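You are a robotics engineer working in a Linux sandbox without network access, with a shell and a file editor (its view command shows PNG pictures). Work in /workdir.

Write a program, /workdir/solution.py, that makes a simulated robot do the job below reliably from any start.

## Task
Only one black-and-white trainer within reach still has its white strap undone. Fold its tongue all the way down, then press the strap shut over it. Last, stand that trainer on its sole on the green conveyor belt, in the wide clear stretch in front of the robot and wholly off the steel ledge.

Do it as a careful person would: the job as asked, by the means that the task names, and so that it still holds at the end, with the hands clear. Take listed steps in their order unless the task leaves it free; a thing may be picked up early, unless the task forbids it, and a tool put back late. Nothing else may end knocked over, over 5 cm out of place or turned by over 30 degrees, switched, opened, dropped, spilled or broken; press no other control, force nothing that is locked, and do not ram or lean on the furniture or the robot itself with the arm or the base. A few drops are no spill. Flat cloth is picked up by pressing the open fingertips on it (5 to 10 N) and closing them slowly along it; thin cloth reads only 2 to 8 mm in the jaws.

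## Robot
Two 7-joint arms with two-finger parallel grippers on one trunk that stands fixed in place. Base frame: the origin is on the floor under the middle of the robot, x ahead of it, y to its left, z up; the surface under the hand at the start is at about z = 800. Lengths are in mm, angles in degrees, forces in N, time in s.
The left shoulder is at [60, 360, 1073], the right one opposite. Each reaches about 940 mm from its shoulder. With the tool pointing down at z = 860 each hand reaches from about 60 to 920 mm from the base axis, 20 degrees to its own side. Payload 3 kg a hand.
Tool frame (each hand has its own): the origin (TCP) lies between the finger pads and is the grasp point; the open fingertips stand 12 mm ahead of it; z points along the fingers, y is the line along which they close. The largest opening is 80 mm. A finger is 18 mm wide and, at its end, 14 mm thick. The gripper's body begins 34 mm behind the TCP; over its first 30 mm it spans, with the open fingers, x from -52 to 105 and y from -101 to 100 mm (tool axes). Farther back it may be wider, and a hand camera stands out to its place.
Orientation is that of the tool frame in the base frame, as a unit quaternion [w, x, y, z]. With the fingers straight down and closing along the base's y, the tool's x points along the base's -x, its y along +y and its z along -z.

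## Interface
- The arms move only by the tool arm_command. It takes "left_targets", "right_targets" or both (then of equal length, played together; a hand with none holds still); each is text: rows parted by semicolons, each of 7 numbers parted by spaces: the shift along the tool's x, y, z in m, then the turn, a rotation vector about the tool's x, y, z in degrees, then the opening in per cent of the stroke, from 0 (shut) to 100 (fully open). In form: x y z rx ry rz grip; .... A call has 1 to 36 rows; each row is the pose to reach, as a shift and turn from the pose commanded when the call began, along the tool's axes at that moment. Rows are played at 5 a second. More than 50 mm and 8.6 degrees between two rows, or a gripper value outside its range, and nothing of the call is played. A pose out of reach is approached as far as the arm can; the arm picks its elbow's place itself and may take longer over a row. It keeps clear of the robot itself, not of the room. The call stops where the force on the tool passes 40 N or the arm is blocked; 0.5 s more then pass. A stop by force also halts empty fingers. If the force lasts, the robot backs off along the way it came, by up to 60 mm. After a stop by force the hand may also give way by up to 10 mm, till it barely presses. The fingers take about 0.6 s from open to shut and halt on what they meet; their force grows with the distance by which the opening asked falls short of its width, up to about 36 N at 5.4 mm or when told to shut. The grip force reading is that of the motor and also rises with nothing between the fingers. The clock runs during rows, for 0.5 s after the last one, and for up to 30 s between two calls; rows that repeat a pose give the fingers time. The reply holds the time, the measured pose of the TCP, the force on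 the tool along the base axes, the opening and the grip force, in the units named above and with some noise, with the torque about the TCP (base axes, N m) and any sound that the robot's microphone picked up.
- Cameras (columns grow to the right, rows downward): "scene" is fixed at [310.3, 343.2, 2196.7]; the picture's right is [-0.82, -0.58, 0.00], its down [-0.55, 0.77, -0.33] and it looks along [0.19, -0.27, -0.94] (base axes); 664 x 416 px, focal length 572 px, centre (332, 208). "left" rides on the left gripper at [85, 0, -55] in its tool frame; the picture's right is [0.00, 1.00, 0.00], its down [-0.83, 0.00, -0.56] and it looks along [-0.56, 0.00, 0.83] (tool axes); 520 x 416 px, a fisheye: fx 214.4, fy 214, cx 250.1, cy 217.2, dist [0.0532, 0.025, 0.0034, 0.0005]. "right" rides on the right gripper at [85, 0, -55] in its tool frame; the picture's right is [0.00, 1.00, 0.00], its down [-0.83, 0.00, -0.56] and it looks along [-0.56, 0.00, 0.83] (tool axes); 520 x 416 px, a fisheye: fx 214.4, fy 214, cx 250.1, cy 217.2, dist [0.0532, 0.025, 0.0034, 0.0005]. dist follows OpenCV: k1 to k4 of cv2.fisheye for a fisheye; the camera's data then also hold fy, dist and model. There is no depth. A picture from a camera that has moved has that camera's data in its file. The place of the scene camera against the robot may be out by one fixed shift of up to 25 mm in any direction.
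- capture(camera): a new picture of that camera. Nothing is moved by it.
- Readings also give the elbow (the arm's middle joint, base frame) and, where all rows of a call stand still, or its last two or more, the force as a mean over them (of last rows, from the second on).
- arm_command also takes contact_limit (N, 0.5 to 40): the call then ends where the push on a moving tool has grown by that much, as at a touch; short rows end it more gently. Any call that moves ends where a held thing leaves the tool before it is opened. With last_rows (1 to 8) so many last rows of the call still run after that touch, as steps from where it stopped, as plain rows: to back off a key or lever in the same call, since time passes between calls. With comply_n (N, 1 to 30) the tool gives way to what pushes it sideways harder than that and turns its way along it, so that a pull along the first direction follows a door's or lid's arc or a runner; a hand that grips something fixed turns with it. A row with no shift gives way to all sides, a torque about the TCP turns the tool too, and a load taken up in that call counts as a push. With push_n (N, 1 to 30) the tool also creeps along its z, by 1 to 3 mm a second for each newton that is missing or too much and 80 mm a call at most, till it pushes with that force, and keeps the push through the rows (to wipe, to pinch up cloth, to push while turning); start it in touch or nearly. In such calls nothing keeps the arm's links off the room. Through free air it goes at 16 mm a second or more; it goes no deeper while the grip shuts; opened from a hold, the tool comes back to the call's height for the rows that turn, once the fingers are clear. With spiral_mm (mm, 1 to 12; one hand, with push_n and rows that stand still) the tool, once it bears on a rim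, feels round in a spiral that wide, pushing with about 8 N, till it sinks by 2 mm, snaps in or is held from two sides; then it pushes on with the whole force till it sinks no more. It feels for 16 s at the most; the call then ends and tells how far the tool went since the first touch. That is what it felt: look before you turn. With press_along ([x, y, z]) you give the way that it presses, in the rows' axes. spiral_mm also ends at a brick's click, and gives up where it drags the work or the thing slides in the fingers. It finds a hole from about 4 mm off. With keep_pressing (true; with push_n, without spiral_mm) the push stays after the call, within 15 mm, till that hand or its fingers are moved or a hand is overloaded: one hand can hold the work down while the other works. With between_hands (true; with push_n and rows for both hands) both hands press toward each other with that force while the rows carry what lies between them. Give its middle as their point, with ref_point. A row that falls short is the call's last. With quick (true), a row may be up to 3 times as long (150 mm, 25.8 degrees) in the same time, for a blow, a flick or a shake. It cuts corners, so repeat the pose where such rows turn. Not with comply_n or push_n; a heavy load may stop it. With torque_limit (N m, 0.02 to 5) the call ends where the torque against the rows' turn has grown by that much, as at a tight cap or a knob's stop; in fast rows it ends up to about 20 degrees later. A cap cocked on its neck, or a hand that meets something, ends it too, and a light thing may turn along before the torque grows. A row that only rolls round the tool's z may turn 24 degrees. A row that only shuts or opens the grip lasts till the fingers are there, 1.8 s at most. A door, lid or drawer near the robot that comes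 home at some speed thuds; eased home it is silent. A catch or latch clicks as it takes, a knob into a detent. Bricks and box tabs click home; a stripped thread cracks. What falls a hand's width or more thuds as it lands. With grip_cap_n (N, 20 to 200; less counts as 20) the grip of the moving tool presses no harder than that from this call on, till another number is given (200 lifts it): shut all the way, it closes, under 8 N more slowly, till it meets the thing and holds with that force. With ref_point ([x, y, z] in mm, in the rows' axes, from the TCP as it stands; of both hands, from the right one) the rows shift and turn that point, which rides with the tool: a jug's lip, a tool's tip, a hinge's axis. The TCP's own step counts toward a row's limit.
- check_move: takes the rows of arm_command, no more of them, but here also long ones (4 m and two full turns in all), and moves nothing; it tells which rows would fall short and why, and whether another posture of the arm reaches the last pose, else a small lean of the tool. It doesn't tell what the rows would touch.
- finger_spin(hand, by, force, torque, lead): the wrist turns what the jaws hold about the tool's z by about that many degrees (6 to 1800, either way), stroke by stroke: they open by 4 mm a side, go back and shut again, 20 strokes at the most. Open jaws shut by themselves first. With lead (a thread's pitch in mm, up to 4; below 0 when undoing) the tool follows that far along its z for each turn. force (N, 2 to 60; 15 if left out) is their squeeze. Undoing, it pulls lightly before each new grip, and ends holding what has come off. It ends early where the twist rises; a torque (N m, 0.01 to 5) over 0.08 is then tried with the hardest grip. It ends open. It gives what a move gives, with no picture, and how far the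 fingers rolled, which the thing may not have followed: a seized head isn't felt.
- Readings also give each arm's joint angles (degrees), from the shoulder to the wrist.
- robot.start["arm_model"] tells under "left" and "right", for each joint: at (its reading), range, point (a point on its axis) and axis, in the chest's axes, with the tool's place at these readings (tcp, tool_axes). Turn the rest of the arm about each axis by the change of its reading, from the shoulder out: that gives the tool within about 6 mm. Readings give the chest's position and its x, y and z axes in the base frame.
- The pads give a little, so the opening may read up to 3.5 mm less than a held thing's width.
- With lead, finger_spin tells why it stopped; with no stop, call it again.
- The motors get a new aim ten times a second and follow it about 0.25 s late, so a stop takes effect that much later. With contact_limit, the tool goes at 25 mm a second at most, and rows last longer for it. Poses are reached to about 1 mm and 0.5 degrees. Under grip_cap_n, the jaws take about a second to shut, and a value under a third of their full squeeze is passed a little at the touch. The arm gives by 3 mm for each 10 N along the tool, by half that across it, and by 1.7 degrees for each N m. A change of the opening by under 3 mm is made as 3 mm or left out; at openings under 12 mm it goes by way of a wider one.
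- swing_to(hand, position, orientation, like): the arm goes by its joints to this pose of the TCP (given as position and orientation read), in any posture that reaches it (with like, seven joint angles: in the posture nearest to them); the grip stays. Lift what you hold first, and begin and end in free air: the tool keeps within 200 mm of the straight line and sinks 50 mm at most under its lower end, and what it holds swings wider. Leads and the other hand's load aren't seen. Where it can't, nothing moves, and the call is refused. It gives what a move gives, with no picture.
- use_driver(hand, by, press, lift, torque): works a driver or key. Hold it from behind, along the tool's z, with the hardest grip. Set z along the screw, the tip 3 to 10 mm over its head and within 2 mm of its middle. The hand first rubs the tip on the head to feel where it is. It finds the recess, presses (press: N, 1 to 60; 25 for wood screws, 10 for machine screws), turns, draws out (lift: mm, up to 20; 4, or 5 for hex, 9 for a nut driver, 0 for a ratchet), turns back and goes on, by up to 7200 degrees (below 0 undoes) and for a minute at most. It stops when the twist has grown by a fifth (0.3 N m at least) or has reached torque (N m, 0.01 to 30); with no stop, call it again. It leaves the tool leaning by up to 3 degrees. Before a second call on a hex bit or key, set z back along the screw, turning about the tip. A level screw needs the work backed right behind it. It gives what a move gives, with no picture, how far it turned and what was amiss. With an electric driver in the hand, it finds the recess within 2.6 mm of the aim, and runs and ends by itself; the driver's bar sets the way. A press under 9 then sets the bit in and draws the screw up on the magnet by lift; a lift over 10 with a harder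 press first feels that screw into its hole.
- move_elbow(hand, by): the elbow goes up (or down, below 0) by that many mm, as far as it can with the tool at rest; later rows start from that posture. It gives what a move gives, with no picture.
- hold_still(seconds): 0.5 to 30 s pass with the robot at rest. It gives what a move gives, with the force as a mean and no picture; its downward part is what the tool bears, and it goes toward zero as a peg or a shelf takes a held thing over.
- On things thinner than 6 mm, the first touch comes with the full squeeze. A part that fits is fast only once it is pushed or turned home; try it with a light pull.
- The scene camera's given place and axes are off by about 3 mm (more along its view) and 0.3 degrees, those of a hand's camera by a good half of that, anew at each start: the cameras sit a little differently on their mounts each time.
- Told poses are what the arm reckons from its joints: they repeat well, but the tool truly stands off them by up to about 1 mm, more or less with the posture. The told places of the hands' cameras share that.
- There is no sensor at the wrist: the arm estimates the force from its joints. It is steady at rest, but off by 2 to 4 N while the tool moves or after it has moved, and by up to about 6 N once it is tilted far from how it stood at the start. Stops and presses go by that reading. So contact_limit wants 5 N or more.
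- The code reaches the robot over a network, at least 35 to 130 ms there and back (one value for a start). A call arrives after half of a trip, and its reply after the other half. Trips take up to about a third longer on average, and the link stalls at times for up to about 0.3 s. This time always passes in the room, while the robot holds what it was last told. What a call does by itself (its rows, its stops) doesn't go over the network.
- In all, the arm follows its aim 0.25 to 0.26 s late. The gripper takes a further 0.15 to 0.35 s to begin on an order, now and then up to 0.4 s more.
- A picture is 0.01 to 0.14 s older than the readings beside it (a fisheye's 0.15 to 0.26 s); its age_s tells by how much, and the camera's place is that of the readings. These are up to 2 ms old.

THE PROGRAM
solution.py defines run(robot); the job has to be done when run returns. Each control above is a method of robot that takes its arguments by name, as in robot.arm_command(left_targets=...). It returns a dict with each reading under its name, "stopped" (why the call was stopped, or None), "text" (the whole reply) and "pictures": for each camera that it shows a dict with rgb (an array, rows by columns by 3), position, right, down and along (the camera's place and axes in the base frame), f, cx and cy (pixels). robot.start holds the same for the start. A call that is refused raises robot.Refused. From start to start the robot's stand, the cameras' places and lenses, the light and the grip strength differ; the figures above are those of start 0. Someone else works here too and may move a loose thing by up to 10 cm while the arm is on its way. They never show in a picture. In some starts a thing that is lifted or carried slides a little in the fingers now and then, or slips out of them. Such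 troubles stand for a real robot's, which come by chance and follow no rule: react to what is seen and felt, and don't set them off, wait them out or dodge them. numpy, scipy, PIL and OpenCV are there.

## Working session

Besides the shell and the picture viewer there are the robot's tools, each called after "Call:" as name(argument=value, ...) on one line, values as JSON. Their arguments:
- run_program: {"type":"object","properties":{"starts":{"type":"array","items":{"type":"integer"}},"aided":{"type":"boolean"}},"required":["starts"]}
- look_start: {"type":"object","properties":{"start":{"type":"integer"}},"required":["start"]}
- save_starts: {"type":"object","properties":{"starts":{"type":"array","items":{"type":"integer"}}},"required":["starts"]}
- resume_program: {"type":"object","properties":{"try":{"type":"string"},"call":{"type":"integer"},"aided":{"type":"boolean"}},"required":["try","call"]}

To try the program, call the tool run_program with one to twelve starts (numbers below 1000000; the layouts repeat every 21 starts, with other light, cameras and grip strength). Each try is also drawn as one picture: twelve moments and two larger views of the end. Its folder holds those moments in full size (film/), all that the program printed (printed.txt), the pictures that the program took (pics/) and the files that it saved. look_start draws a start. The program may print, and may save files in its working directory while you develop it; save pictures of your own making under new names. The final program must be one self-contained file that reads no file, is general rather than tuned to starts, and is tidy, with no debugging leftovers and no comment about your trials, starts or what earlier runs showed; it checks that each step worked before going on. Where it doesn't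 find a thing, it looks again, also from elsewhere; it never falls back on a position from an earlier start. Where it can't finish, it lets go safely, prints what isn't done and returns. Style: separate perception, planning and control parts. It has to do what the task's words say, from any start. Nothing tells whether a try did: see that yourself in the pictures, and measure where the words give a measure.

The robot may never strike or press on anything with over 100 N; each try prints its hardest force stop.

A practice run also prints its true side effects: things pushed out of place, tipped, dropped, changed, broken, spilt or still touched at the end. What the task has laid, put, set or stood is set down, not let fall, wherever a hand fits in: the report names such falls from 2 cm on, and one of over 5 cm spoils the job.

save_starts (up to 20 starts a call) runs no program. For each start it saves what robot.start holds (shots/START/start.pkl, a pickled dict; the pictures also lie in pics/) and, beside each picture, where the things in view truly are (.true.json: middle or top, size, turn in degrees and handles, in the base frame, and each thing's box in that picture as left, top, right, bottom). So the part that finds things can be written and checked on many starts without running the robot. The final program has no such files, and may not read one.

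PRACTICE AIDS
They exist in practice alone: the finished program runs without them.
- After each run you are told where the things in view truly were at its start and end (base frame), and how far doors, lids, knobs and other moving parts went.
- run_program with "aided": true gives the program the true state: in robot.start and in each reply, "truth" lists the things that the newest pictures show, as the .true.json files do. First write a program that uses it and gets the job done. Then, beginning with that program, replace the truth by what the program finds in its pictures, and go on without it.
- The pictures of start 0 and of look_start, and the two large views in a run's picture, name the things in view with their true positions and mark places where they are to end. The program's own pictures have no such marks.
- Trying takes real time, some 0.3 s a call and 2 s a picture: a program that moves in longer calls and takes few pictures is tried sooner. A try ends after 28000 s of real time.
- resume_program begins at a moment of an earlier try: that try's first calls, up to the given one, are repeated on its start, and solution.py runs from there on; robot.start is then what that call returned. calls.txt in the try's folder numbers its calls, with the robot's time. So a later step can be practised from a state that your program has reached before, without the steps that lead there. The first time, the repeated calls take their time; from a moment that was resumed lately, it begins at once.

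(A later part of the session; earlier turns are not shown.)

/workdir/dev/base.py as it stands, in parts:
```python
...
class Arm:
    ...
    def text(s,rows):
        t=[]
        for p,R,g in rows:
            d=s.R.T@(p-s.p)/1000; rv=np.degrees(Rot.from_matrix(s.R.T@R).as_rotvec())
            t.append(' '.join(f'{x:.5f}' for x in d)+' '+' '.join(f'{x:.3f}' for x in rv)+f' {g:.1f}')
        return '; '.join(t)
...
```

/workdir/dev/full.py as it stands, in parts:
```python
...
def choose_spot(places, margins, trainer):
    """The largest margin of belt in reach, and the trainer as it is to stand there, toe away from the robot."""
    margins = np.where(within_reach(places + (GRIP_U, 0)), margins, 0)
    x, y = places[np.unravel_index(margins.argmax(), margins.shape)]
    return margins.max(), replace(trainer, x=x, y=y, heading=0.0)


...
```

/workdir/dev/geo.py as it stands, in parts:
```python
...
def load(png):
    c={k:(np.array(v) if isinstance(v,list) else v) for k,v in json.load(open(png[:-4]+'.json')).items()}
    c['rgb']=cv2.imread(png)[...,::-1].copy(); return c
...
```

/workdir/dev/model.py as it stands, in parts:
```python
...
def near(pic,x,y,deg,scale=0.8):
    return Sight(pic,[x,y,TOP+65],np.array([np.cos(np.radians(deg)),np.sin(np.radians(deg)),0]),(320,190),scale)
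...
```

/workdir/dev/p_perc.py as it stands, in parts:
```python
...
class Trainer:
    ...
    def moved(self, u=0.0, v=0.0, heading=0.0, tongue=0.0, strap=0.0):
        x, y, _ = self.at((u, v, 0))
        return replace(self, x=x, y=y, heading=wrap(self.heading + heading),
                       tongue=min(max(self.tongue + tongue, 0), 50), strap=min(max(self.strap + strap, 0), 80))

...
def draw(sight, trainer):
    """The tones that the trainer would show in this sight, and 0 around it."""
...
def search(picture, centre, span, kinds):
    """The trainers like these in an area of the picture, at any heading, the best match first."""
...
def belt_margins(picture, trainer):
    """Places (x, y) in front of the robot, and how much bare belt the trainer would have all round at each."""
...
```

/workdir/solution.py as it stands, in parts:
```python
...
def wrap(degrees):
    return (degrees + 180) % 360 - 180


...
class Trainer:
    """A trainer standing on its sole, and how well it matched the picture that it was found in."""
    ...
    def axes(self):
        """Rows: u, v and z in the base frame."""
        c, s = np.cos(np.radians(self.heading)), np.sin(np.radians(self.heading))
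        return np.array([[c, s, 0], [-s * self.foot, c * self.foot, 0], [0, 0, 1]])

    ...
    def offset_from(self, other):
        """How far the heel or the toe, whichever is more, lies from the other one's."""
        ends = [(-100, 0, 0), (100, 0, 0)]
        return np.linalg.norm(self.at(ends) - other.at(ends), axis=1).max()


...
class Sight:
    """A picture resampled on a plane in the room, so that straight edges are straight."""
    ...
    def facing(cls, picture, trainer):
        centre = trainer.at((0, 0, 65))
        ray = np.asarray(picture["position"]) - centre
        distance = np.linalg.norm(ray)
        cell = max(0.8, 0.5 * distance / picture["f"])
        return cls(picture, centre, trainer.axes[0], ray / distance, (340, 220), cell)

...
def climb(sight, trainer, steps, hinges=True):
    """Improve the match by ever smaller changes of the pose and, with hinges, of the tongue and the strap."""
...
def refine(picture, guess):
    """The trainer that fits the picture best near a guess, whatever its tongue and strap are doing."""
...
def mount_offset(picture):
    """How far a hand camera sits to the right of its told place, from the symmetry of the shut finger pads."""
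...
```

```bash
cd /workdir; python3 - <<'EOF'
from PIL import Image, ImageDraw
import json, pickle, numpy as np, importlib.util
names=['029_right','032_right','035_right','039_right','041_right','044_right']
W=Image.new('RGB',(1560,832))
for i,n in enumerate(names):
    im=Image.open(f'runs/035_start311/pics/{n}.png').convert('RGB'); ImageDraw.Draw(im).text((4,4),n,fill=(255,255,0)); W.paste(im,((i%3)*520,(i//3)*416))
W.save('dev/s311_approach.png')
spec=importlib.util.spec_from_file_location('sol','solution.py'); sol=importlib.util.module_from_spec(spec)
import sys; sys.modules['sol']=sol; spec.loader.exec_module(sol)
import os
print(os.listdir('runs/035_start311/pics')[:6])
for n in ['029_right','039_right']:
    p=json.load(open(f'runs/035_start311/pics/{n}.json')); print(n, p)
EOF
sed -n 86,122p solution.py; sed -n 250,268p solution.py
```

```text
['025_left.png', '060_left.json', '074_left.png', '011_right.json', '032_right.png', '000_scene.png']
029_right {'position': [405.0, 39.9, 1085.8], 'right': [0.4372, 0.8994, 0.0035], 'down': [0.7404, -0.3622, 0.5662], 'along': [0.5105, -0.2449, -0.8242], 'f': 214.4, 'cx': 250.1, 'cy': 217.2, 'fy': 214.0, 'dist': [0.0532, 0.025, 0.0034, 0.0005], 'model': 'fisheye', 'age_s': 0.231}
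039_right {'position': [407.2, 37.0, 1085.7], 'right': [0.4276, 0.904, 0.0034], 'down': [0.7459, -0.3549, 0.5636], 'along': [0.5107, -0.2384, -0.826], 'f': 214.4, 'cx': 250.1, 'cy': 217.2, 'fy': 214.0, 'dist': [0.0532, 0.025, 0.0034, 0.0005], 'model': 'fisheye', 'age_s': 0.225}


@dataclass(frozen=True)
class Trainer:
    """A trainer standing on its sole, and how well it matched the picture that it was found in."""
    x: float = 0.0
    y: float = 0.0
    heading: float = 0.0
    foot: int = 1  # 1 for a left trainer, -1 for a right one
    tongue: float = 0.0
    strap: float = 0.0
    match: float = 0.0

    @property
    def place(self):
        return np.array([self.x, self.y])

    @property
    def axes(self):
        """Rows: u, v and z in the base frame."""
        c, s = np.cos(np.radians(self.heading)), np.sin(np.radians(self.heading))
        return np.array([[c, s, 0], [-s * self.foot, c * self.foot, 0], [0, 0, 1]])

    def at(self, points):
        return np.asarray(points, float) @ self.axes + (self.x, self.y, SURFACE)

    def moved(self, u=0.0, v=0.0, heading=0.0, tongue=0.0, strap=0.0):
        x, y, _ = self.at((u, v, 0))
        return replace(self, x=x, y=y, heading=wrap(self.heading + heading),
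                       tongue=min(max(self.tongue + tongue, 0), 50), strap=min(max(self.strap + strap, 0), 80))

    def offset_from(self, other):
        """How far the heel or the toe, whichever is more, lies from the other one's."""
        ends = [(-100, 0, 0), (100, 0, 0)]
        return np.linalg.norm(self.at(ends) - other.at(ends), axis=1).max()


    return trainer


def refine(picture, guess):
    """The trainer that fits the picture best near a guess, whatever its tongue and strap are doing."""
    sight = Sight.facing(picture, guess)
    trainer = best_of(climb(sight, replace(guess, tongue=tongue, strap=strap), (8, 4, 2), hinges=False)
                      for tongue in (0, TONGUE_UP) for strap in (0, STRAP_UP))
    sight = Sight.facing(picture, trainer)
    trainer = best_of(compare(sight, replace(trainer, tongue=tongue, strap=strap))
                      for tongue in np.linspace(0, TONGUE_UP, 4) for strap in np.linspace(0, STRAP_UP, 5))
    return climb(sight, trainer, (2, 1, 0.5, 0.25))


def still_in_place(picture, trainer):
    """Whether a close picture, which may show only part of the trainer, has it where it is expected."""
    seen = climb(Sight.facing(picture, trainer), trainer, (4, 2, 1), hinges=False)
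    return seen.match > GLIMPSE_MATCH and seen.offset_from(trainer) < 9
```

View /workdir/dev/s311_approach.png

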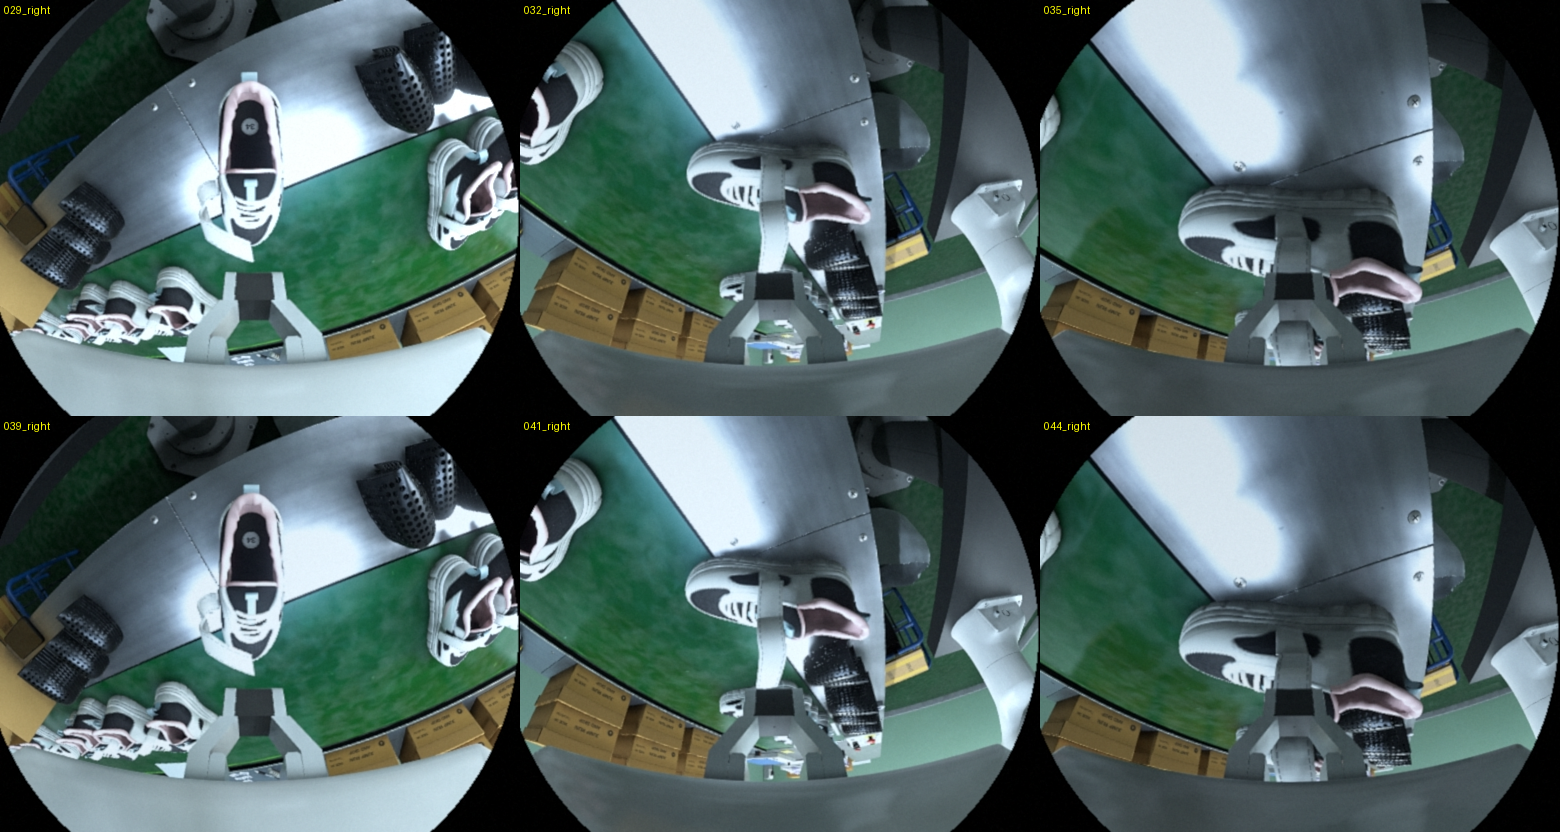

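```bash
cd /workdir; sed -n 1,345p solution.py
```

```text
"""Fold a trainer's tongue, press its strap shut, and stand the trainer on the conveyor belt.

Lengths are in mm, angles in degrees, forces in N.  A trainer's own frame has its origin on the surface
under its middle, u toward the toe, v from the strap's root toward its free end, and z up.
"""
from dataclasses import dataclass, replace
from functools import lru_cache

import cv2
import numpy as np
from scipy import ndimage
from scipy.spatial.transform import Rotation

X, Y, Z = np.eye(3)
SURFACE = 800.0  # height of the ledge and the belt


def turn(axis, degrees):
    """The rotation matrix of a turn about a unit axis."""
    return Rotation.from_rotvec(np.radians(degrees) * axis).as_matrix()


def wrap(degrees):
    return (degrees + 180) % 360 - 180


# ----------------------------------------------------------------------------------------------------------
# The trainer's shape: outlines (u, v, z) of its light and dark patches, with the tongue and the strap shut
# ----------------------------------------------------------------------------------------------------------

def mirrored(*half):
    half = np.array(half, float)
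    return np.vstack([half * [1, -1, 1], half[::-1]])


LENGTH, WIDTH = 238.0, 86.0
STRAP_LINE = np.array([(2, -39, 61), (2, -37, 73), (2, -25, 90), (3, -13, 91), (3, 6, 92),
                       (3, 29, 88), (2, 39, 71), (4, 44, 52), (7, 45, 36)], float)
STRAP_HALF_WIDTH = np.array([12.0, 0, -2])
STRAP_ROOT, STRAP_KNEE = np.array([2.0, -38.5, 62]), np.array([2.0, 8, 91])
STRAP_KNEE_SHARE = 0.8  # the strap's end unbends by this share of the strap's own angle
TONGUE_ROOT = np.array([30.0, 0, 68])
TONGUE_UP, STRAP_UP = 35.0, 60.0  # angles of an undone trainer

OUTLINES = {
    "sole": mirrored((-112, 12, 12), (-100, 29, 12), (-62, 39, 12), (-28, 39, 12),
                     (20, 41, 12), (60, 42, 15), (95, 30, 20), (117, 7, 28)),
    "upper": mirrored((-115, 4, 101), (-102, 18, 96), (-63, 32, 75), (-30, 32, 88),
                      (19, 30, 72), (60, 19, 54), (104, 20, 41), (112, 5, 37)),
    "inner heel": [(-97, -21, 91), (-99, -24, 47), (-75, -33, 41), (-46, -36, 45), (-45, -31, 79), (-59, -29, 74)],
    "outer heel": [(-101, 21, 89), (-60, 29, 69), (-31, 34, 83), (-33, 32, 59), (-74, 30, 61), (-102, 21, 55)],
    "inner panel": [(12, -35, 62), (16, -39, 40), (51, -38, 47), (41, -34, 55)],
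    "outer panel": [(11, 38, 57), (34, 36, 51), (37, 38, 42), (13, 39, 36)],
    "toe panel": [(46, 27, 58), (60, 19, 58), (69, 6, 57), (69, -6, 58), (61, -19, 59), (51, -25, 58),
                  (67, -25, 54), (86, -23, 51), (104, -14, 46), (109, -5, 43), (106, 6, 45), (95, 15, 47),
                  (71, 24, 50)],
    "laces": mirrored((19, 21, 68), (51, 8, 63)),
    "mouth": mirrored((-96, 4, 86), (-91, 11, 90), (-75, 15, 84), (-49, 20, 80), (-29, 24, 87),
                      (-3, 23, 77), (24, 15, 66)),
    "insole": mirrored((-100, 8, 27), (-89, 26, 29), (-73, 28, 25), (-28, 25, 22), (22, 30, 28), (90, 9, 23)),
    "size label": mirrored((-70, 4, 25), (-64, 10, 25), (-56, 10, 25), (-50, 4, 25)),
    "tongue": mirrored((-36, 3, 102), (-33, 19, 94), (-27, 29, 81), (-2, 19, 80), (24, 18, 67), (27, 3, 75)),
    "tongue face": mirrored((-31, 2, 104), (-29, 16, 97), (-24, 26, 85), (2, 24, 78), (10, 19, 75), (10, 4, 80)),
    "tongue tab": mirrored((-23, 6, 100), (10, 4, 80)),
    "strap rear": STRAP_LINE - STRAP_HALF_WIDTH,
    "strap front": STRAP_LINE + STRAP_HALF_WIDTH,
}
PARTS = {name: slice(end - len(OUTLINES[name]), end)
         for name, end in zip(OUTLINES, np.cumsum([len(outline) for outline in OUTLINES.values()]))}
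WHITE, PALE, LINING, GREY, BLACK, SHADE = 255, 205, 146, 96, 88, 15


@lru_cache(maxsize=None)
def shape(tongue, strap):
    """All outline points with the tongue and the strap raised by these angles."""
    def swing(part, pivot, axis, degrees):
        part[:] = (part - pivot) @ turn(axis, degrees).T + pivot

    points = np.vstack(list(OUTLINES.values())).astype(float)
    for name in ("tongue", "tongue face", "tongue tab"):
        swing(points[PARTS[name]], TONGUE_ROOT, Y, tongue)
    for name in ("strap rear", "strap front"):
        swing(points[PARTS[name]][5:], STRAP_KNEE, X, STRAP_KNEE_SHARE * strap)
        swing(points[PARTS[name]], STRAP_ROOT, X, strap)
    return points


@dataclass(frozen=True)
class Trainer:
    """A trainer standing on its sole, and how well it matched the picture that it was found in."""
    x: float = 0.0
    y: float = 0.0
    heading: float = 0.0
    foot: int = 1  # 1 for a left trainer, -1 for a right one
    tongue: float = 0.0
    strap: float = 0.0
    match: float = 0.0

    @property
    def place(self):
        return np.array([self.x, self.y])

    @property
    def axes(self):
        """Rows: u, v and z in the base frame."""
        c, s = np.cos(np.radians(self.heading)), np.sin(np.radians(self.heading))
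        return np.array([[c, s, 0], [-s * self.foot, c * self.foot, 0], [0, 0, 1]])

    def at(self, points):
        return np.asarray(points, float) @ self.axes + (self.x, self.y, SURFACE)

    def moved(self, u=0.0, v=0.0, heading=0.0, tongue=0.0, strap=0.0):
        x, y, _ = self.at((u, v, 0))
        return replace(self, x=x, y=y, heading=wrap(self.heading + heading),
                       tongue=min(max(self.tongue + tongue, 0), 50), strap=min(max(self.strap + strap, 0), 80))

    def offset_from(self, other):
        """How far the heel or the toe, whichever is more, lies from the other one's."""
        ends = [(-100, 0, 0), (100, 0, 0)]
        return np.linalg.norm(self.at(ends) - other.at(ends), axis=1).max()


# ----------------------------------------------------------------------------------------------------------
# Perception
# ----------------------------------------------------------------------------------------------------------

CLOSE_MATCH, FAR_MATCH, GLIMPSE_MATCH = 0.78, 0.7, 0.55  # least matches from right above, afar and aside
MIN_CONTRAST = 0.6  # keeps plain surfaces from correlating with the drawing
FINGER_SLOPE = 0.23  # a hand camera sees its own fingers below this slope
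LENS_RADIUS = 250  # px, of a fisheye's image circle
PAD_ANGLE, PAD_DISTANCE = 0.39, 95.0  # where a hand camera sees the shut finger pads (radians down, mm)


def project(picture, points):
    """The pixels of points in the base frame, and whether the camera has the room in view there."""
    rays = points - np.asarray(picture["position"])
    x, y, z = (rays @ np.asarray(picture[axis]) for axis in ("right", "down", "along"))
    if picture.get("model") == "fisheye":
        radius = np.hypot(x, y) + 1e-9
        angle = np.arctan2(radius, z)
        gain = angle * np.polyval([*picture["dist"][::-1], 1], angle ** 2) / radius
        seen = (y < FINGER_SLOPE * z) & (picture["f"] * gain * radius < LENS_RADIUS)
    else:
        gain, seen = 1 / np.maximum(z, 1), z > 1
    column = picture["cx"] + picture["f"] * gain * x
    row = picture["cy"] + picture.get("fy", picture["f"]) * gain * y
    height, width = picture["rgb"].shape[:2]
    seen &= (column > 0) & (column < width - 1) & (row > 0) & (row < height - 1)
    return column.astype(np.float32), row.astype(np.float32), seen


class Sight:
    """A picture resampled on a plane in the room, so that straight edges are straight."""

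    def __init__(self, picture, centre, along, normal, span, cell):
        self.eye = np.asarray(picture["position"], float)
        along = along - normal * (normal @ along)
        along = along / np.linalg.norm(along)
        self.axes = np.array([along, np.cross(along, normal), normal])
        self.cell = cell
        self.middle = np.array(span) // (2 * cell)
        columns, rows = np.meshgrid(*(np.arange(-half, half + 1) * cell for half in self.middle))
        self.points = centre + columns[..., None] * self.axes[0] + rows[..., None] * self.axes[1]
        self.eye_offset = self.axes @ (self.eye - centre)
        column, row, self.seen = project(picture, self.points)
        self.rgb = cv2.remap(np.ascontiguousarray(picture["rgb"]), column, row, cv2.INTER_LINEAR)
        self.tone = np.sqrt(self.rgb[..., 0].astype(np.float32))  # in red, pink is light and the belt dark

    @classmethod
    def level(cls, picture, centre, height, span, cell):
        return cls(picture, np.array([*centre, SURFACE + height]), X, Z, span, cell)

    @classmethod
    def facing(cls, picture, trainer):
        centre = trainer.at((0, 0, 65))
        ray = np.asarray(picture["position"]) - centre
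        distance = np.linalg.norm(ray)
        cell = max(0.8, 0.5 * distance / picture["f"])
        return cls(picture, centre, trainer.axes[0], ray / distance, (340, 220), cell)

    def cells(self, points):
        rays = (points - self.eye) @ self.axes.T
        flat = self.eye_offset[:2] + rays[:, :2] * self.eye_offset[2] / np.maximum(-rays[:, 2:], 10)
        return flat / self.cell + self.middle


def draw(sight, trainer):
    """The tones that the trainer would show in this sight, and 0 around it."""
    points = shape(trainer.tongue, trainer.strap)
    corners = np.round(sight.cells(trainer.at(points)) * 16).astype(np.int32)
    part = {name: corners[rows] for name, rows in PARTS.items()}
    drawing = np.zeros(sight.tone.shape, np.uint8)

    def fill(outline, tone, canvas=drawing):
        return cv2.fillPoly(canvas, [outline], tone, shift=4)

    def faces_camera(outline):
        return cv2.contourArea(outline, True) * trainer.foot < 0

    for i in range(len(part["sole"]) // 2 - 1):
        section = [i, i + 1, -2 - i, -1 - i]
        fill(cv2.convexHull(np.vstack([part["sole"][section], part["upper"][section]])), WHITE)
    for name in ("inner heel", "outer heel", "inner panel", "outer panel", "toe panel", "laces"):
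        if faces_camera(part[name]):
            fill(part[name], PALE if name == "laces" else BLACK)
    inside = fill(part["size label"], GREY, fill(part["insole"], SHADE, np.full_like(drawing, LINING)))
    cv2.copyTo(inside, fill(part["mouth"], 1, np.zeros_like(drawing)), drawing)
    if faces_camera(part["tongue face"]):
        for name, tone in (("tongue", WHITE), ("tongue face", BLACK), ("tongue tab", PALE)):
            fill(part[name], tone)
    else:
        fill(part["tongue"], PALE)
    rear, front, heights = part["strap rear"], part["strap front"], points[PARTS["strap rear"], 2]
    for i in range(len(rear) - 1):
        piece = np.array([rear[i], front[i], front[i + 1], rear[i + 1]])
        if faces_camera(piece) or heights[i:i + 2].min() > 80:
            fill(piece, WHITE)
    return drawing


def compare(sight, trainer):
    """The trainer with its match set: the correlation of its drawing with the picture."""
    drawing = draw(sight, trainer)
    mask = ((drawing > 0) & sight.seen).view(np.uint8)
    if cv2.countNonZero(mask) < 0.4 * cv2.countNonZero(drawing) + 1:
        return replace(trainer, match=0.0)
    drawn_mean, drawn_spread = (value.item() for value in cv2.meanStdDev(drawing, mask=mask))
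    seen_mean, seen_spread = (value.item() for value in cv2.meanStdDev(sight.tone, mask=mask))
    covariance = cv2.mean(drawing * sight.tone, mask)[0] - drawn_mean * seen_mean
    return replace(trainer, match=covariance / ((drawn_spread + 1e-6) * np.hypot(seen_spread, MIN_CONTRAST)))


def best_of(trainers):
    return max(trainers, key=lambda trainer: trainer.match)


def climb(sight, trainer, steps, hinges=True):
    """Improve the match by ever smaller changes of the pose and, with hinges, of the tongue and the strap."""
    about_heel = {"v": 0.8 * trainer.foot, "heading": 0.7}
    changes = [{"u": 1}, {"v": 1}, {"heading": 0.7}, about_heel] + [{"tongue": 2}, {"strap": 2}] * hinges
    trainer = compare(sight, trainer)
    for step in steps:
        for _ in range(8):
            before = trainer
            for change in changes:
                trials = [trainer.moved(**{name: size * by for name, size in change.items()}) for by in (step, -step)]
                trainer = best_of([trainer] + [compare(sight, trial) for trial in trials])
            if trainer is before:
                break
    return trainer


def refine(picture, guess):
    """The trainer that fits the picture best near a guess, whatever its tongue and strap are doing."""
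    sight = Sight.facing(picture, guess)
    trainer = best_of(climb(sight, replace(guess, tongue=tongue, strap=strap), (8, 4, 2), hinges=False)
                      for tongue in (0, TONGUE_UP) for strap in (0, STRAP_UP))
    sight = Sight.facing(picture, trainer)
    trainer = best_of(compare(sight, replace(trainer, tongue=tongue, strap=strap))
                      for tongue in np.linspace(0, TONGUE_UP, 4) for strap in np.linspace(0, STRAP_UP, 5))
    return climb(sight, trainer, (2, 1, 0.5, 0.25))


def still_in_place(picture, trainer):
    """Whether a close picture, which may show only part of the trainer, has it where it is expected."""
    seen = climb(Sight.facing(picture, trainer), trainer, (4, 2, 1), hinges=False)
    return seen.match > GLIMPSE_MATCH and seen.offset_from(trainer) < 9


def search(picture, centre, span, kinds):
    """The trainers like these in an area of the picture, at any heading, the best match first."""
    sight = Sight.level(picture, centre, 60, span, 3.5)
    tone = cv2.GaussianBlur((sight.tone - sight.tone.mean()) * sight.seen, (0, 0), 0.9)
    poses = [replace(kind, x=centre[0], y=centre[1], heading=heading)
             for kind in kinds for heading in range(-180, 180, 5)]
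    scores = []
    for pose in poses:
        drawing = draw(sight, pose)
        left, top, width, height = cv2.boundingRect(drawing)
        column, row = sight.middle.astype(int)
        reach = max(column - left, left + width - column, row - top, top + height - row)
        drawing = cv2.getRectSubPix(drawing, (2 * reach + 1,) * 2, (float(column), float(row)))
        mask = (drawing > 0).astype(np.float32) / cv2.countNonZero(drawing)
        pattern = (drawing - drawing[drawing > 0].mean()) * mask / drawing[drawing > 0].std()
        mean, square, product = (cv2.filter2D(image, -1, kernel, borderType=cv2.BORDER_CONSTANT)
                                 for image, kernel in ((tone, mask), (tone ** 2, mask), (tone, pattern)))
        scores.append(product / np.sqrt(square - mean ** 2 + MIN_CONTRAST ** 2))
    score, which = np.max(scores, axis=0), np.argmax(scores, axis=0)
    peaks = np.argwhere(score == ndimage.maximum_filter(score, 17))
    peaks = sorted(map(tuple, peaks), key=lambda peak: -score[peak])[:8]
    found = (refine(picture, replace(poses[which[peak]], x=sight.points[peak][0], y=sight.points[peak][1]))
             for peak in peaks)
    return sorted((trainer for trainer in found if trainer.match > FAR_MATCH), key=lambda trainer: -trainer.match)


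def belt_margins(picture, trainer):
    """Places (x, y) in front of the robot, and how much bare belt the trainer would have all round at each."""
    sight = Sight.level(picture, (750, 0), 0, (900, 1100), 4.0)
    red, green, blue = cv2.split(cv2.GaussianBlur(sight.rgb.astype(np.float32), (0, 0), 0.8))
    belt = (green > 1.3 * red + 4) & (green > 0.85 * blue) & sight.seen
    hidden = ndimage.binary_dilation(draw(sight, trainer), iterations=4)
    belt = belt[tuple(ndimage.distance_transform_edt(hidden, return_distances=False, return_indices=True))]
    belt = belt.view(np.uint8)
    for operation, cells in ((cv2.MORPH_OPEN, 3), (cv2.MORPH_CLOSE, 11)):  # drop specks, bridge lamp reflections
        belt = cv2.morphologyEx(belt, operation, cv2.getStructuringElement(cv2.MORPH_ELLIPSE, (cells, cells)))
    clearance = ndimage.distance_transform_edt(np.pad(belt, 1))[1:-1, 1:-1] * sight.cell
    spine = int((LENGTH - WIDTH) / sight.cell) + 1
    return sight.points[..., :2], ndimage.minimum_filter1d(clearance, spine, axis=1) - WIDTH / 2


def mount_offset(picture):
    """How far a hand camera sits to the right of its told place, from the symmetry of the shut finger pads."""
    tone = np.sqrt(picture["rgb"].mean(axis=2)).astype(np.float32)
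    pad_row = picture["cy"] + PAD_ANGLE * picture["fy"]

    def symmetry(shift):
        edges = np.diff(cv2.getRectSubPix(tone, (61, 24), (picture["cx"] + shift, pad_row)))
        return -(edges * edges[:, ::-1]).sum() / ((edges ** 2).sum() + 1e-6)

    shift = max(np.arange(-14, 14.1, 0.25), key=symmetry)
    return -shift * PAD_DISTANCE / picture["f"] if symmetry(shift) > 0.5 else 0.0


# ----------------------------------------------------------------------------------------------------------
# Planning
# ----------------------------------------------------------------------------------------------------------

DOWN = np.diag([-1.0, 1.0, -1.0])  # fingers straight down, closing along y
FINGERTIP = 12.0  # ahead of the TCP
SHOULDERS = {"left": np.array([60.0, 360.0]), "right": np.array([60.0, -360.0])}
SHOULDER_HEIGHT = 1073.0
ARM_LENGTH = 700.0  # from the shoulder to the wrist, with the elbow still well bent
WRIST_BACK, WRIST_UP = 88.0, 210.0  # from the TCP, with the fingers down
GRIP_U, GRIP_Z = -26.0, 72.0  # over the centre of mass and just behind the strap, where the jaws fit
GRIP_WIDTHS = (62.0, 78.0)
CARRY_LIFT = 15.0
CLOSE_HEIGHT, WIDE_HEIGHT = 230.0, 390.0  # of the TCP over the surface, for pictures


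@dataclass(frozen=True)
class Pose:
    """A pose of the TCP; the columns of axes are the tool's x, y and z."""
    position: np.ndarray
    axes: np.ndarray
```

```bash
cd /workdir; sed -n 345,414p solution.py; ls dev; cat dev/build.sh; nproc
```

```text
    @property
    def wrist_place(self):
        return (self.position - WRIST_UP * self.axes[:, 2])[:2]

    def shifted(self, shift):
        return Pose(self.position + shift, self.axes)


def nearest_side(place):
    return min(SHOULDERS, key=lambda side: np.linalg.norm(place - SHOULDERS[side]))


def reach(height):
    """How far out from its shoulder a hand gets, with the fingers down at this height over the surface."""
    return WRIST_BACK + np.sqrt(ARM_LENGTH ** 2 - (SURFACE + height + WRIST_UP - SHOULDER_HEIGHT) ** 2)


def within_reach(places):
    """Whether a hand can work at each of these places (x, y) and look at it from above."""
    distances = [np.linalg.norm(places - shoulder, axis=-1) for shoulder in SHOULDERS.values()]
    return np.min(distances, axis=0) < reach(CLOSE_HEIGHT)


def drawn_in(pose, side):
    """The pose, brought toward the shoulder if the arm would otherwise have to stretch straight."""
    outward = np.append(pose.position[:2] - SHOULDERS[side], 0)
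    return pose.shifted(outward * min(reach(pose.position[2] - SURFACE) / np.linalg.norm(outward) - 1, 0))


def rest_pose(side):
    return Pose(np.array([400.0, SHOULDERS[side][1] * 4 / 3, SURFACE + 350]), DOWN)


def wide_view(x, y):
    """High up, with the camera taking in some 250 mm on every side of a place."""
    return Pose(np.array([x - 50, y, SURFACE + WIDE_HEIGHT]), DOWN)


def astride(trainer, u, z):
    """Fingers down, on both sides of the trainer, with the camera toward the heel."""
    return Pose(trainer.at((u, 0, z)), turn(Z, trainer.heading) @ DOWN)


def close_view(trainer):
    return astride(trainer, -20, CLOSE_HEIGHT)


def fingertip_poses(trainer, lean, points):
    """Poses that put the shut fingertips at these points, the hand lengthwise and leaning toward -v."""
    axes = turn(Z, trainer.heading) @ turn(X, trainer.foot * lean) @ turn(Z, trainer.foot * 90) @ DOWN
    return [Pose(trainer.at(point) - FINGERTIP * axes[:, 2], axes) for point in points]


def tongue_stroke(trainer):
    """Way points in free air, then the stroke: along the tongue's arc, leaning away from the open strap."""
    u, v, z = TONGUE_ROOT + (12, 7, 0)
    arc = [(u - 60 * np.cos(angle), v, z + 60 * np.sin(angle)) for angle in np.radians([75, 62, 52, 42, 35])]
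    return (fingertip_poses(trainer, -25, [(u + 3, 45, 200), (u + 3, v, 126)]),
            fingertip_poses(trainer, -25, arc + [(arc[-1][0], v, 88)]))


def strap_stroke(trainer):
    """Way points in free air, then the stroke: along the strap's arc, and down on it."""
    u, v, z = STRAP_ROOT + (2, -9, 0)
    arc = [(u, v + 50 * np.cos(angle), z + 50 * np.sin(angle)) for angle in np.radians([100, 85, 70, 58, 48])]
    return (fingertip_poses(trainer, 15, [(u, -80, 210), (u, -72, 112)]),
            fingertip_poses(trainer, 15, arc + [(u, -10, 84)]))


M1.pkl
M2.pkl
base.py
build.sh
data.py
final_v1.py
fing.py
fit.py
fit2.py
fitset.py
full.py
geo.py
last_ten_end.png
model.py
model2.py
mont.py
p_bias.py
p_ctrl.py
p_dbg.py
p_fake.py
p_head.py
p_model.py
p_perc.py
p_plan.py
perc.py
s311_approach.png
survey.py
t1.py
t2.py
t3.py
t4.py
t5.py
t6.py
t_belt.py
t_belt2.py
t_cal.py
t_false.py
t_false2.py
t_refine.py
t_scene.py
t_scene2.py
t_scene3.py
cd /workdir/dev; cat p_head.py p_perc.py > perc.py; cat p_head.py p_perc.py p_plan.py p_ctrl.py > full.py; cat full.py "$@" > ../solution.py; python -m py_compile ../solution.py; rm -rf ../__pycache__
2
```

```bash
cd /workdir; cat > dev/t_glimpse.py <<'EOF'
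import sys, json, glob, os, importlib.util, numpy as np
from PIL import Image
from multiprocessing import Pool
path = os.environ.get('SOL', '/workdir/solution.py')
sys.dont_write_bytecode = True
spec=importlib.util.spec_from_file_location('sol',path); sol=importlib.util.module_from_spec(spec); sys.modules['sol']=sol; spec.loader.exec_module(sol)
def load(f):
    p=json.load(open(f[:-4]+'.json')); p['rgb']=np.array(Image.open(f).convert('RGB')); return p
def cases(d):
    """(name, kind, picture, expected trainer) for every approach picture of a try"""
    fs=[f for f in sorted(glob.glob(d+'/pics/*.png')) if not os.path.basename(f).startswith('000') and 'scene' not in f]
    off={}; T=None; out=[]
    for f in fs:
        side='left' if 'left' in f else 'right'; p=load(f)
        if side not in off:
            off[side]=sol.mount_offset(p); continue
        p['position']=np.array(p['position'])+off[side]*np.array(p['right'])
        z=p['position'][2]; level=abs(p['right'][2])<0.05 and abs(p['along'][2]+0.826)<0.02
        if level and z>1200: continue
        if level and z>1070:
            toe=np.array(p['along'][:2]); toe/=np.linalg.norm(toe)
            c=p['position'][:2]+toe*(85+20)
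            T=sol.refine(p, sol.Trainer(x=c[0],y=c[1],heading=np.degrees(np.arctan2(toe[1],toe[0]))))
            out.append((f,'close',p,T)); continue
        kind='grasp' if level else ('tongue' if T.tongue>20 else 'strap')
        if not level:
            kind+= '_hi' if not out[-1][1].endswith('_hi') else '_lo'
        out.append((f,kind,p,T))
    return out
def do(d):
    r=[]
    for f,kind,p,T in cases(d):
        if kind=='close': r.append((f,kind,T.match,0,0,0,0)); continue
        s=sol.climb(sol.Sight.facing(p,T),T,(4,2,1),hinges=False)
        du,dv=(T.axes[:2,:2]@(s.place-T.place))
        r.append((f,kind,s.match,s.offset_from(T),du,dv,sol.wrap(s.heading-T.heading)))
    return r
if __name__=='__main__':
    ds=sorted(sum((glob.glob(f'/workdir/runs/{n}_*') for n in sys.argv[1:]),[]))
    with Pool(2) as P: R=sum(P.map(do,ds),[])
    for k in sorted({r[1] for r in R}):
        a=np.array([r[2:] for r in R if r[1]==k])
        print(f"{k:10s} n={len(a):3d} match min/5%/med {a[:,0].min():.2f} {np.percentile(a[:,0],5):.2f} {np.median(a[:,0]):.2f}  offset med/95%/max {np.median(a[:,1]):.1f} {np.percentile(a[:,1],95):.1f} {a[:,1].max():.1f}  mean du dv dh {a[:,2:].mean(0).round(1)} sd {a[:,2:].std(0).round(1)}")
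    for r in sorted(R,key=lambda r:-r[3])[:10]: print(r[0][14:],r[1],np.round(r[2:],2))
    for r in sorted(R,key=lambda r:r[2])[:6]: print(r[0][14:],r[1],np.round(r[2:],2))
EOF
time python3 dev/t_glimpse.py 023 026 035
```

```text
close      n=230 match min/5%/med 0.87 0.90 0.92  offset med/95%/max 0.0 0.0 0.0  mean du dv dh [0. 0. 0.] sd [0. 0. 0.]
grasp      n= 40 match min/5%/med 0.89 0.91 0.93  offset med/95%/max 1.2 2.9 5.1  mean du dv dh [-0.4  0.2  0.1] sd [0.6 0.8 0.5]
strap_hi   n= 35 match min/5%/med 0.58 0.59 0.77  offset med/95%/max 2.8 4.3 5.4  mean du dv dh [ 0.8  0.8 -0.2] sd [1.5 1.5 0.5]
strap_lo   n= 35 match min/5%/med 0.54 0.55 0.71  offset med/95%/max 3.2 5.7 7.3  mean du dv dh [ 1.7  1.2 -0. ] sd [1.5 1.9 0.5]
tongue_hi  n= 34 match min/5%/med 0.78 0.80 0.83  offset med/95%/max 2.6 5.4 5.9  mean du dv dh [ 2.  -0.6 -0.2] sd [1.6 1.3 0.4]
tongue_lo  n= 34 match min/5%/med 0.72 0.74 0.79  offset med/95%/max 1.4 3.7 6.2  mean du dv dh [ 0.1 -0.  -0.2] sd [1.5 1.4 0.4]
026_start3151/pics/030_right.png strap_lo [0.72 7.33 0.93 4.83 1.4 ]
026_start3151/pics/016_left.png tongue_lo [ 0.79  6.18 -3.04  2.95 -1.4 ]
035_start1729/pics/017_left.png tongue_hi [ 0.85  5.93  5.   -1.98 -0.7 ]
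023_start114/pics/035_right.png strap_lo [ 0.72  5.82  4.   -3.    0.7 ]
026_start4242/pics/013_left.png tongue_hi [ 0.83  5.81  4.   -3.   -0.7 ]
026_start420003/pics/030_right.png strap_lo [0.71 5.59 2.   4.   0.7 ]
026_start3151/pics/028_right.png strap_hi [ 0.77  5.44 -0.02  3.    1.4 ]
026_start3151/pics/073_left.png grasp [ 0.91  5.15 -1.01  2.6   1.4 ]
023_start115/pics/017_left.png tongue_hi [ 0.81  5.14  4.   -2.    0.7 ]
023_start106/pics/030_right.png strap_lo [ 0.69  5.02  0.01  3.8  -0.7 ]
035_start311/pics/035_right.png strap_lo [ 0.54  4.19  4.    0.   -0.7 ]
035_start311/pics/044_right.png strap_lo [ 0.55  4.19  4.    0.   -0.7 ]
026_start98765/pics/034_right.png strap_lo [ 0.55  3.16 -1.    3.    0.  ]
035_start311/pics/032_right.png strap_hi [ 0.58  3.    3.   -0.    0.  ]
035_start311/pics/041_right.png strap_hi [0.58 3.16 3.   1.   0.  ]
026_start98765/pics/032_right.png strap_hi [ 0.6   3.61 -2.    3.    0.  ]
real	0m21.126s
user	0m35.960s
sys	0m1.913s
```

```bash
cd /workdir; cat > dev/t_glimpse2.py <<'EOF'
import sys; sys.path.insert(0,'/workdir/dev')
from t_glimpse import *
import cv2
from PIL import ImageDraw
rows=[]
for d in ['035_start311','026_start98765','035_start1729','035_start65537']:
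    row=[]
    for f,kind,p,T in cases('/workdir/runs/'+d):
        if kind.startswith('strap') and len(row)<4:
            s=sol.Sight.facing(p,T); t=sol.climb(s,T,(4,2,1),hinges=False); dr=sol.draw(s,t)
            m=(dr>0)&s.seen
            print(d,kind,round(t.match,2),'tone sd',s.tone[m].std().round(2),'mean',s.tone[m].mean().round(1))
            row+= [cv2.resize(s.rgb*s.seen[...,None],(400,260)), cv2.resize(np.dstack([dr*s.seen]*3),(400,260))]
    rows.append(np.hstack(row))
Image.fromarray(np.vstack(rows)).save('dev/glimpse_cmp.png')
EOF
python3 dev/t_glimpse2.py
cat > dev/t_glimpse3.py <<'EOF'
import sys; sys.path.insert(0,'/workdir/dev')
from t_glimpse import *
def neg(d):
    rng=np.random.default_rng(int(d.split('start')[1])); r=[]
    for f,kind,p,T in cases(d):
        if kind=='close': continue
        for _ in range(40):
            a=rng.uniform(0,2*np.pi); m=rng.uniform(15,100)
            G=T.moved(u=m*np.cos(a),v=m*np.sin(a),heading=rng.normal(0,6))
            s=sol.climb(sol.Sight.facing(p,G),G,(4,2,1),hinges=False)
            r.append((kind,m,s.match,s.offset_from(G)))
    return r
if __name__=='__main__':
    ds=sorted(sum((glob.glob(f'/workdir/runs/{n}_*') for n in sys.argv[1:]),[]))
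    with Pool(2) as P: R=sum(P.map(neg,ds),[])
    for k in sorted({r[0] for r in R}):
        a=np.array([r[1:] for r in R if r[0]==k]); near=a[a[:,2]<9]
        print(k,len(a),'stay near:',len(near),'accepted at',{t:int((near[:,1]>t).sum()) for t in (0.25,0.3,0.35,0.4,0.45,0.5,0.55)}, 'top', near[np.argsort(-near[:,1])[:4]].round(2).tolist())
EOF
time python3 dev/t_glimpse3.py 023 026 035
```

```text
035_start311 strap_hi 0.58 tone sd 3.32 mean 10.2
035_start311 strap_lo 0.54 tone sd 3.12 mean 8.1
026_start98765 strap_hi 0.6 tone sd 3.42 mean 10.1
026_start98765 strap_lo 0.55 tone sd 3.27 mean 8.3
035_start1729 strap_hi 0.75 tone sd 3.31 mean 12.1
035_start1729 strap_lo 0.72 tone sd 3.33 mean 10.6
035_start65537 strap_hi 0.79 tone sd 3.05 mean 12.0
035_start65537 strap_lo 0.74 tone sd 3.08 mean 10.1
grasp 1600 stay near: 10 accepted at {0.25: 3, 0.3: 0, 0.35: 0, 0.4: 0, 0.45: 0, 0.5: 0, 0.55: 0} top [[89.7, 0.27, 8.06], [98.31, 0.26, 5.98], [98.11, 0.26, 8.16], [97.54, 0.22, 7.2]]
strap_hi 1400 stay near: 28 accepted at {0.25: 5, 0.3: 2, 0.35: 2, 0.4: 1, 0.45: 0, 0.5: 0, 0.55: 0} top [[96.96, 0.41, 7.73], [74.91, 0.36, 8.87], [93.81, 0.3, 7.41], [51.68, 0.28, 8.06]]
strap_lo 1400 stay near: 159 accepted at {0.25: 2, 0.3: 2, 0.35: 2, 0.4: 1, 0.45: 0, 0.5: 0, 0.55: 0} top [[78.27, 0.4, 6.65], [76.12, 0.36, 7.9], [76.9, 0.25, 8.31], [72.88, 0.21, 8.53]]
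tongue_hi 1360 stay near: 53 accepted at {0.25: 1, 0.3: 1, 0.35: 1, 0.4: 0, 0.45: 0, 0.5: 0, 0.55: 0} top [[91.19, 0.36, 6.4], [72.61, 0.22, 8.0], [35.89, 0.2, 7.6], [42.16, 0.2, 7.29]]
tongue_lo 1360 stay near: 344 accepted at {0.25: 14, 0.3: 9, 0.35: 6, 0.4: 4, 0.45: 0, 0.5: 0, 0.55: 0} top [[19.14, 0.44, 8.81], [23.88, 0.42, 8.85], [44.8, 0.42, 8.48], [54.03, 0.42, 8.62]]
real	3m22.568s
user	5m38.757s
sys	0m30.203s
```

View /workdir/dev/glimpse_cmp.png

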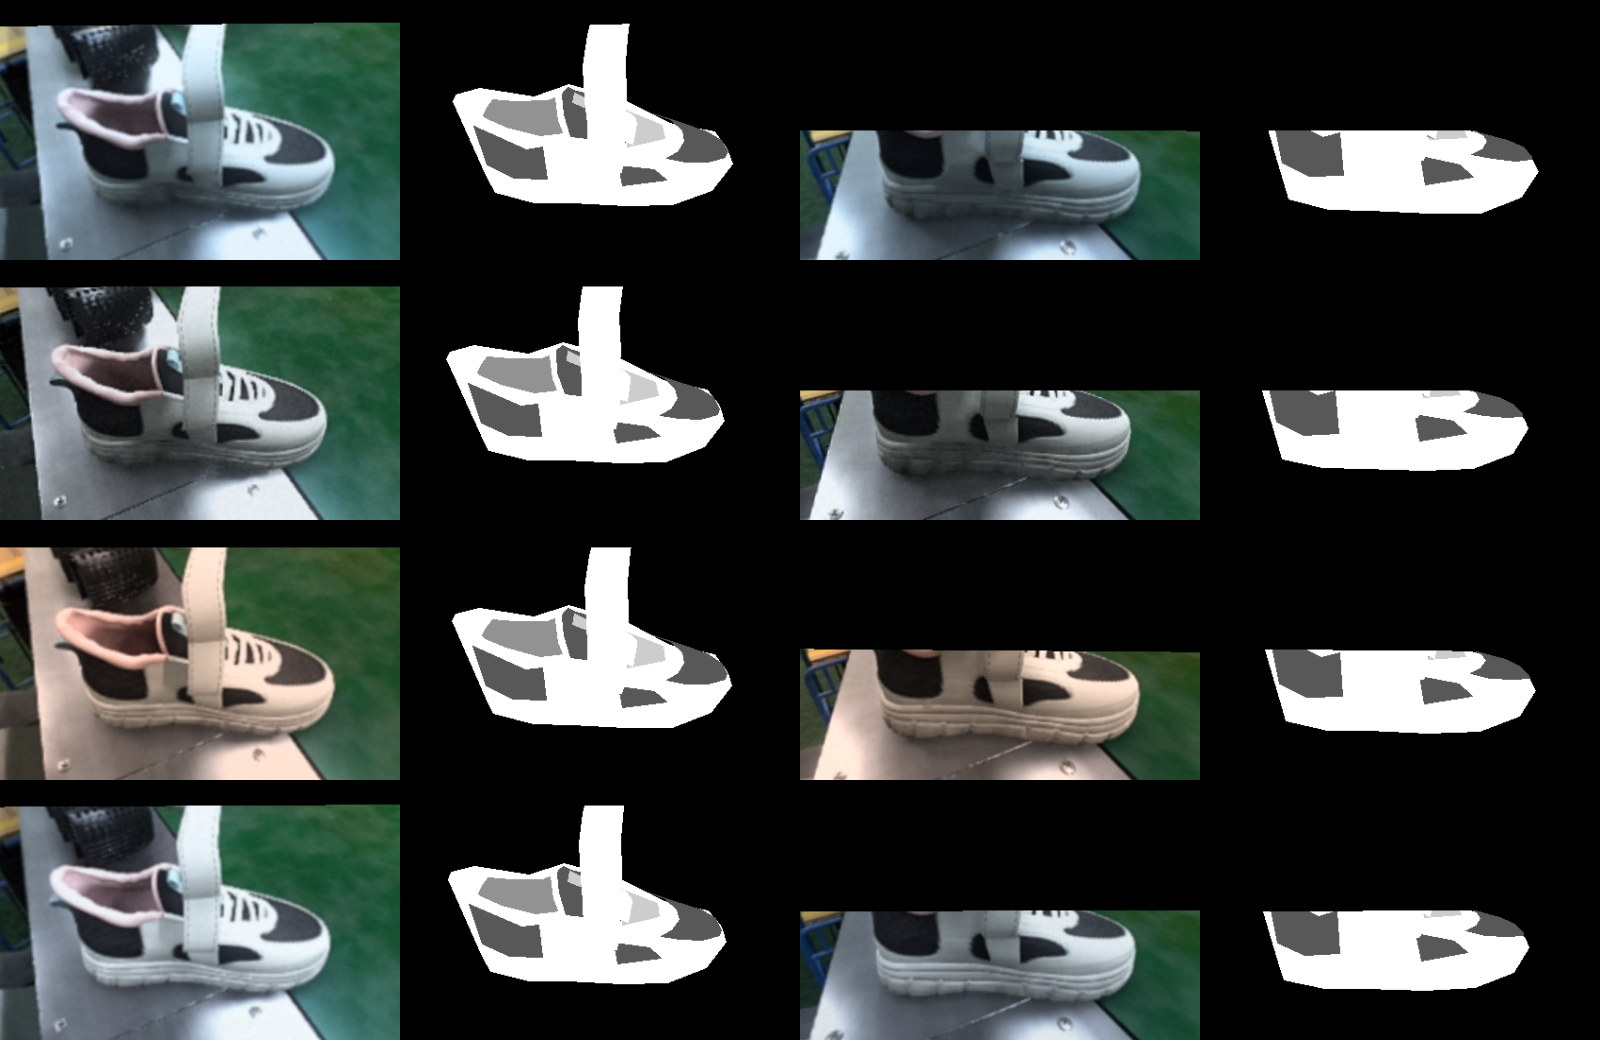

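```bash
cd /workdir; cat > dev/t_margins.py <<'EOF'
import sys; sys.path.insert(0,'/workdir/dev')
from t_glimpse import *
def one(d):
    C=cases(d); close=[T for f,k,p,T in C if k=='close']
    lo=[sol.climb(sol.Sight.facing(p,T),T,(4,2,1),hinges=False).match for f,k,p,T in C if k=='strap_lo']
    undone=[sol.Trainer(foot=f,tongue=sol.TONGUE_UP,strap=sol.STRAP_UP) for f in (1,-1)]
    sc=[f for f in sorted(glob.glob(d+'/pics/*scene.png')) if not os.path.basename(f).startswith('000')][0]
    S=sol.search(load(sc),(600,0),(800,1500),undone)
    good=[t for t in S if t.strap>20]
    good0=[t for t in good if np.linalg.norm(t.place-close[0].place)<40]
    wide=[load(f) for f in sorted(glob.glob(d+'/pics/*.png')) if 'scene' not in f and not os.path.basename(f).startswith('000')][2:]
    wide=[p for p in wide if p['position'][2]>1200]
    shut=[T for T in close if T.strap<20]; opn=[T for T in close if T.strap>=20]
    m,_=sol.choose_spot(*sol.belt_margins(wide[0],shut[0]),shut[0])
    return (d[14:], min(lo), good0[0].match if good0 else 0, len(good)-len(good0), min(T.strap for T in opn), max(T.tongue for T in close[1:]), max(T.strap for T in shut), m, len(wide))
if __name__=='__main__':
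    ds=sorted(sum((glob.glob(f'/workdir/runs/{n}_*') for n in sys.argv[1:]),[]))
    with Pool(2) as P: R=P.map(one,ds)
    print('try, strap_lo, scene match, false undone, open strap min, tongue max, shut strap max, belt margin, wide views')
    for r in R: print(f"{r[0]:18s}", np.round(r[1:],2).tolist())
EOF
time python3 dev/t_margins.py 023 026 035; grep -n GLIMPSE_MATCH dev/p_*.py
```

```text
try, strap_lo, scene match, false undone, open strap min, tongue max, shut strap max, belt margin, wide views
023_start105       [0.72, 0.83, 0.0, 59.0, 0.0, 0.0, 133.0, 1.0]
023_start106       [0.69, 0.9, 0.0, 59.5, 0.5, 0.5, 134.13, 1.0]
023_start107       [0.73, 0.81, 0.0, 59.0, 30.0, 0.0, 129.0, 1.0]
023_start108       [0.68, 0.87, 0.0, 59.0, 1.0, 2.0, 137.0, 1.0]
023_start109       [0.71, 0.83, 0.0, 59.5, 0.5, 0.5, 133.0, 1.0]
023_start110       [0.69, 0.82, 0.0, 59.5, 29.5, 0.0, 129.0, 1.0]
023_start111       [0.64, 0.84, 0.0, 59.0, 0.5, 0.0, 133.41, 1.0]
023_start112       [0.71, 0.89, 0.0, 59.0, 29.5, 0.0, 129.0, 1.0]
023_start113       [0.72, 0.91, 0.0, 59.0, 30.5, 0.0, 133.0, 1.0]
023_start114       [0.72, 0.89, 1.0, 59.0, 29.0, 0.0, 133.0, 1.0]
023_start115       [0.71, 0.83, 0.0, 59.0, 30.0, 0.0, 129.0, 1.0]
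023_start116       [0.67, 0.91, 0.0, 59.0, 29.0, 0.5, 129.0, 1.0]
026_start12345     [0.71, 0.86, 0.0, 59.0, 30.0, 0.0, 129.0, 1.0]
026_start2100      [0.76, 0.85, 1.0, 59.5, 0.0, 1.0, 134.13, 1.0]
026_start21006     [0.67, 0.87, 1.0, 59.0, 0.5, 0.0, 133.0, 1.0]
026_start3151      [0.72, 0.86, 0.0, 59.5, 0.5, 0.0, 137.0, 1.0]
026_start420003    [0.71, 0.88, 0.0, 59.5, 1.0, 0.5, 136.64, 1.0]
026_start4242      [0.71, 0.86, 0.0, 59.5, 0.0, 0.0, 131.26, 1.0]
026_start5007      [0.74, 0.85, 1.0, 59.0, 29.5, 0.0, 129.0, 1.0]
026_start54321     [0.64, 0.83, 0.0, 59.5, 29.0, 2.0, 129.0, 1.0]
026_start6304      [0.67, 0.87, 0.0, 59.5, 0.5, 0.0, 133.0, 1.0]
026_start7777      [0.69, 0.91, 0.0, 59.5, 32.5, 1.0, 129.0, 1.0]
026_start876543    [0.75, 0.78, 0.0, 59.5, 0.5, 0.0, 133.0, 1.0]
026_start98765     [0.55, 0.83, 0.0, 59.0, 30.0, 0.5, 125.0, 1.0]
035_start141421    [0.69, 0.89, 0.0, 59.5, 29.5, 0.0, 129.0, 1.0]
035_start16384     [0.73, 0.89, 0.0, 59.5, 0.5, 0.0, 134.63, 1.0]
035_start1729      [0.72, 0.85, 0.0, 59.5, 30.0, 0.5, 126.19, 1.0]
035_start27182     [0.73, 0.89, 0.0, 59.5, 29.5, 0.0, 125.76, 1.0]
035_start311       [0.54, 0.86, 0.0, 59.0, 30.0, 0.0, 136.64, 1.0]
035_start31415     [0.71, 0.88, 0.0, 59.0, 29.0, 0.5, 129.05, 1.0]
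035_start577215    [0.69, 0.91, 0.0, 59.0, 29.5, 0.0, 129.0, 1.0]
035_start65537     [0.74, 0.83, 0.0, 59.5, 29.5, 0.0, 129.0, 1.0]
035_start8191      [0.68, 0.87, 0.0, 59.0, 0.0, 0.0, 133.18, 1.0]
035_start999331    [0.71, 0.89, 0.0, 59.0, 0.0, 0.0, 135.21, 1.0]
dev/p_perc.py:101:CLOSE_MATCH, FAR_MATCH, GLIMPSE_MATCH = 0.78, 0.7, 0.55  # least matches from right above, afar and aside
dev/p_perc.py:241:    return seen.match > GLIMPSE_MATCH and seen.offset_from(trainer) < 9
real	1m19.121s
user	2m17.330s
sys	0m2.545s
```

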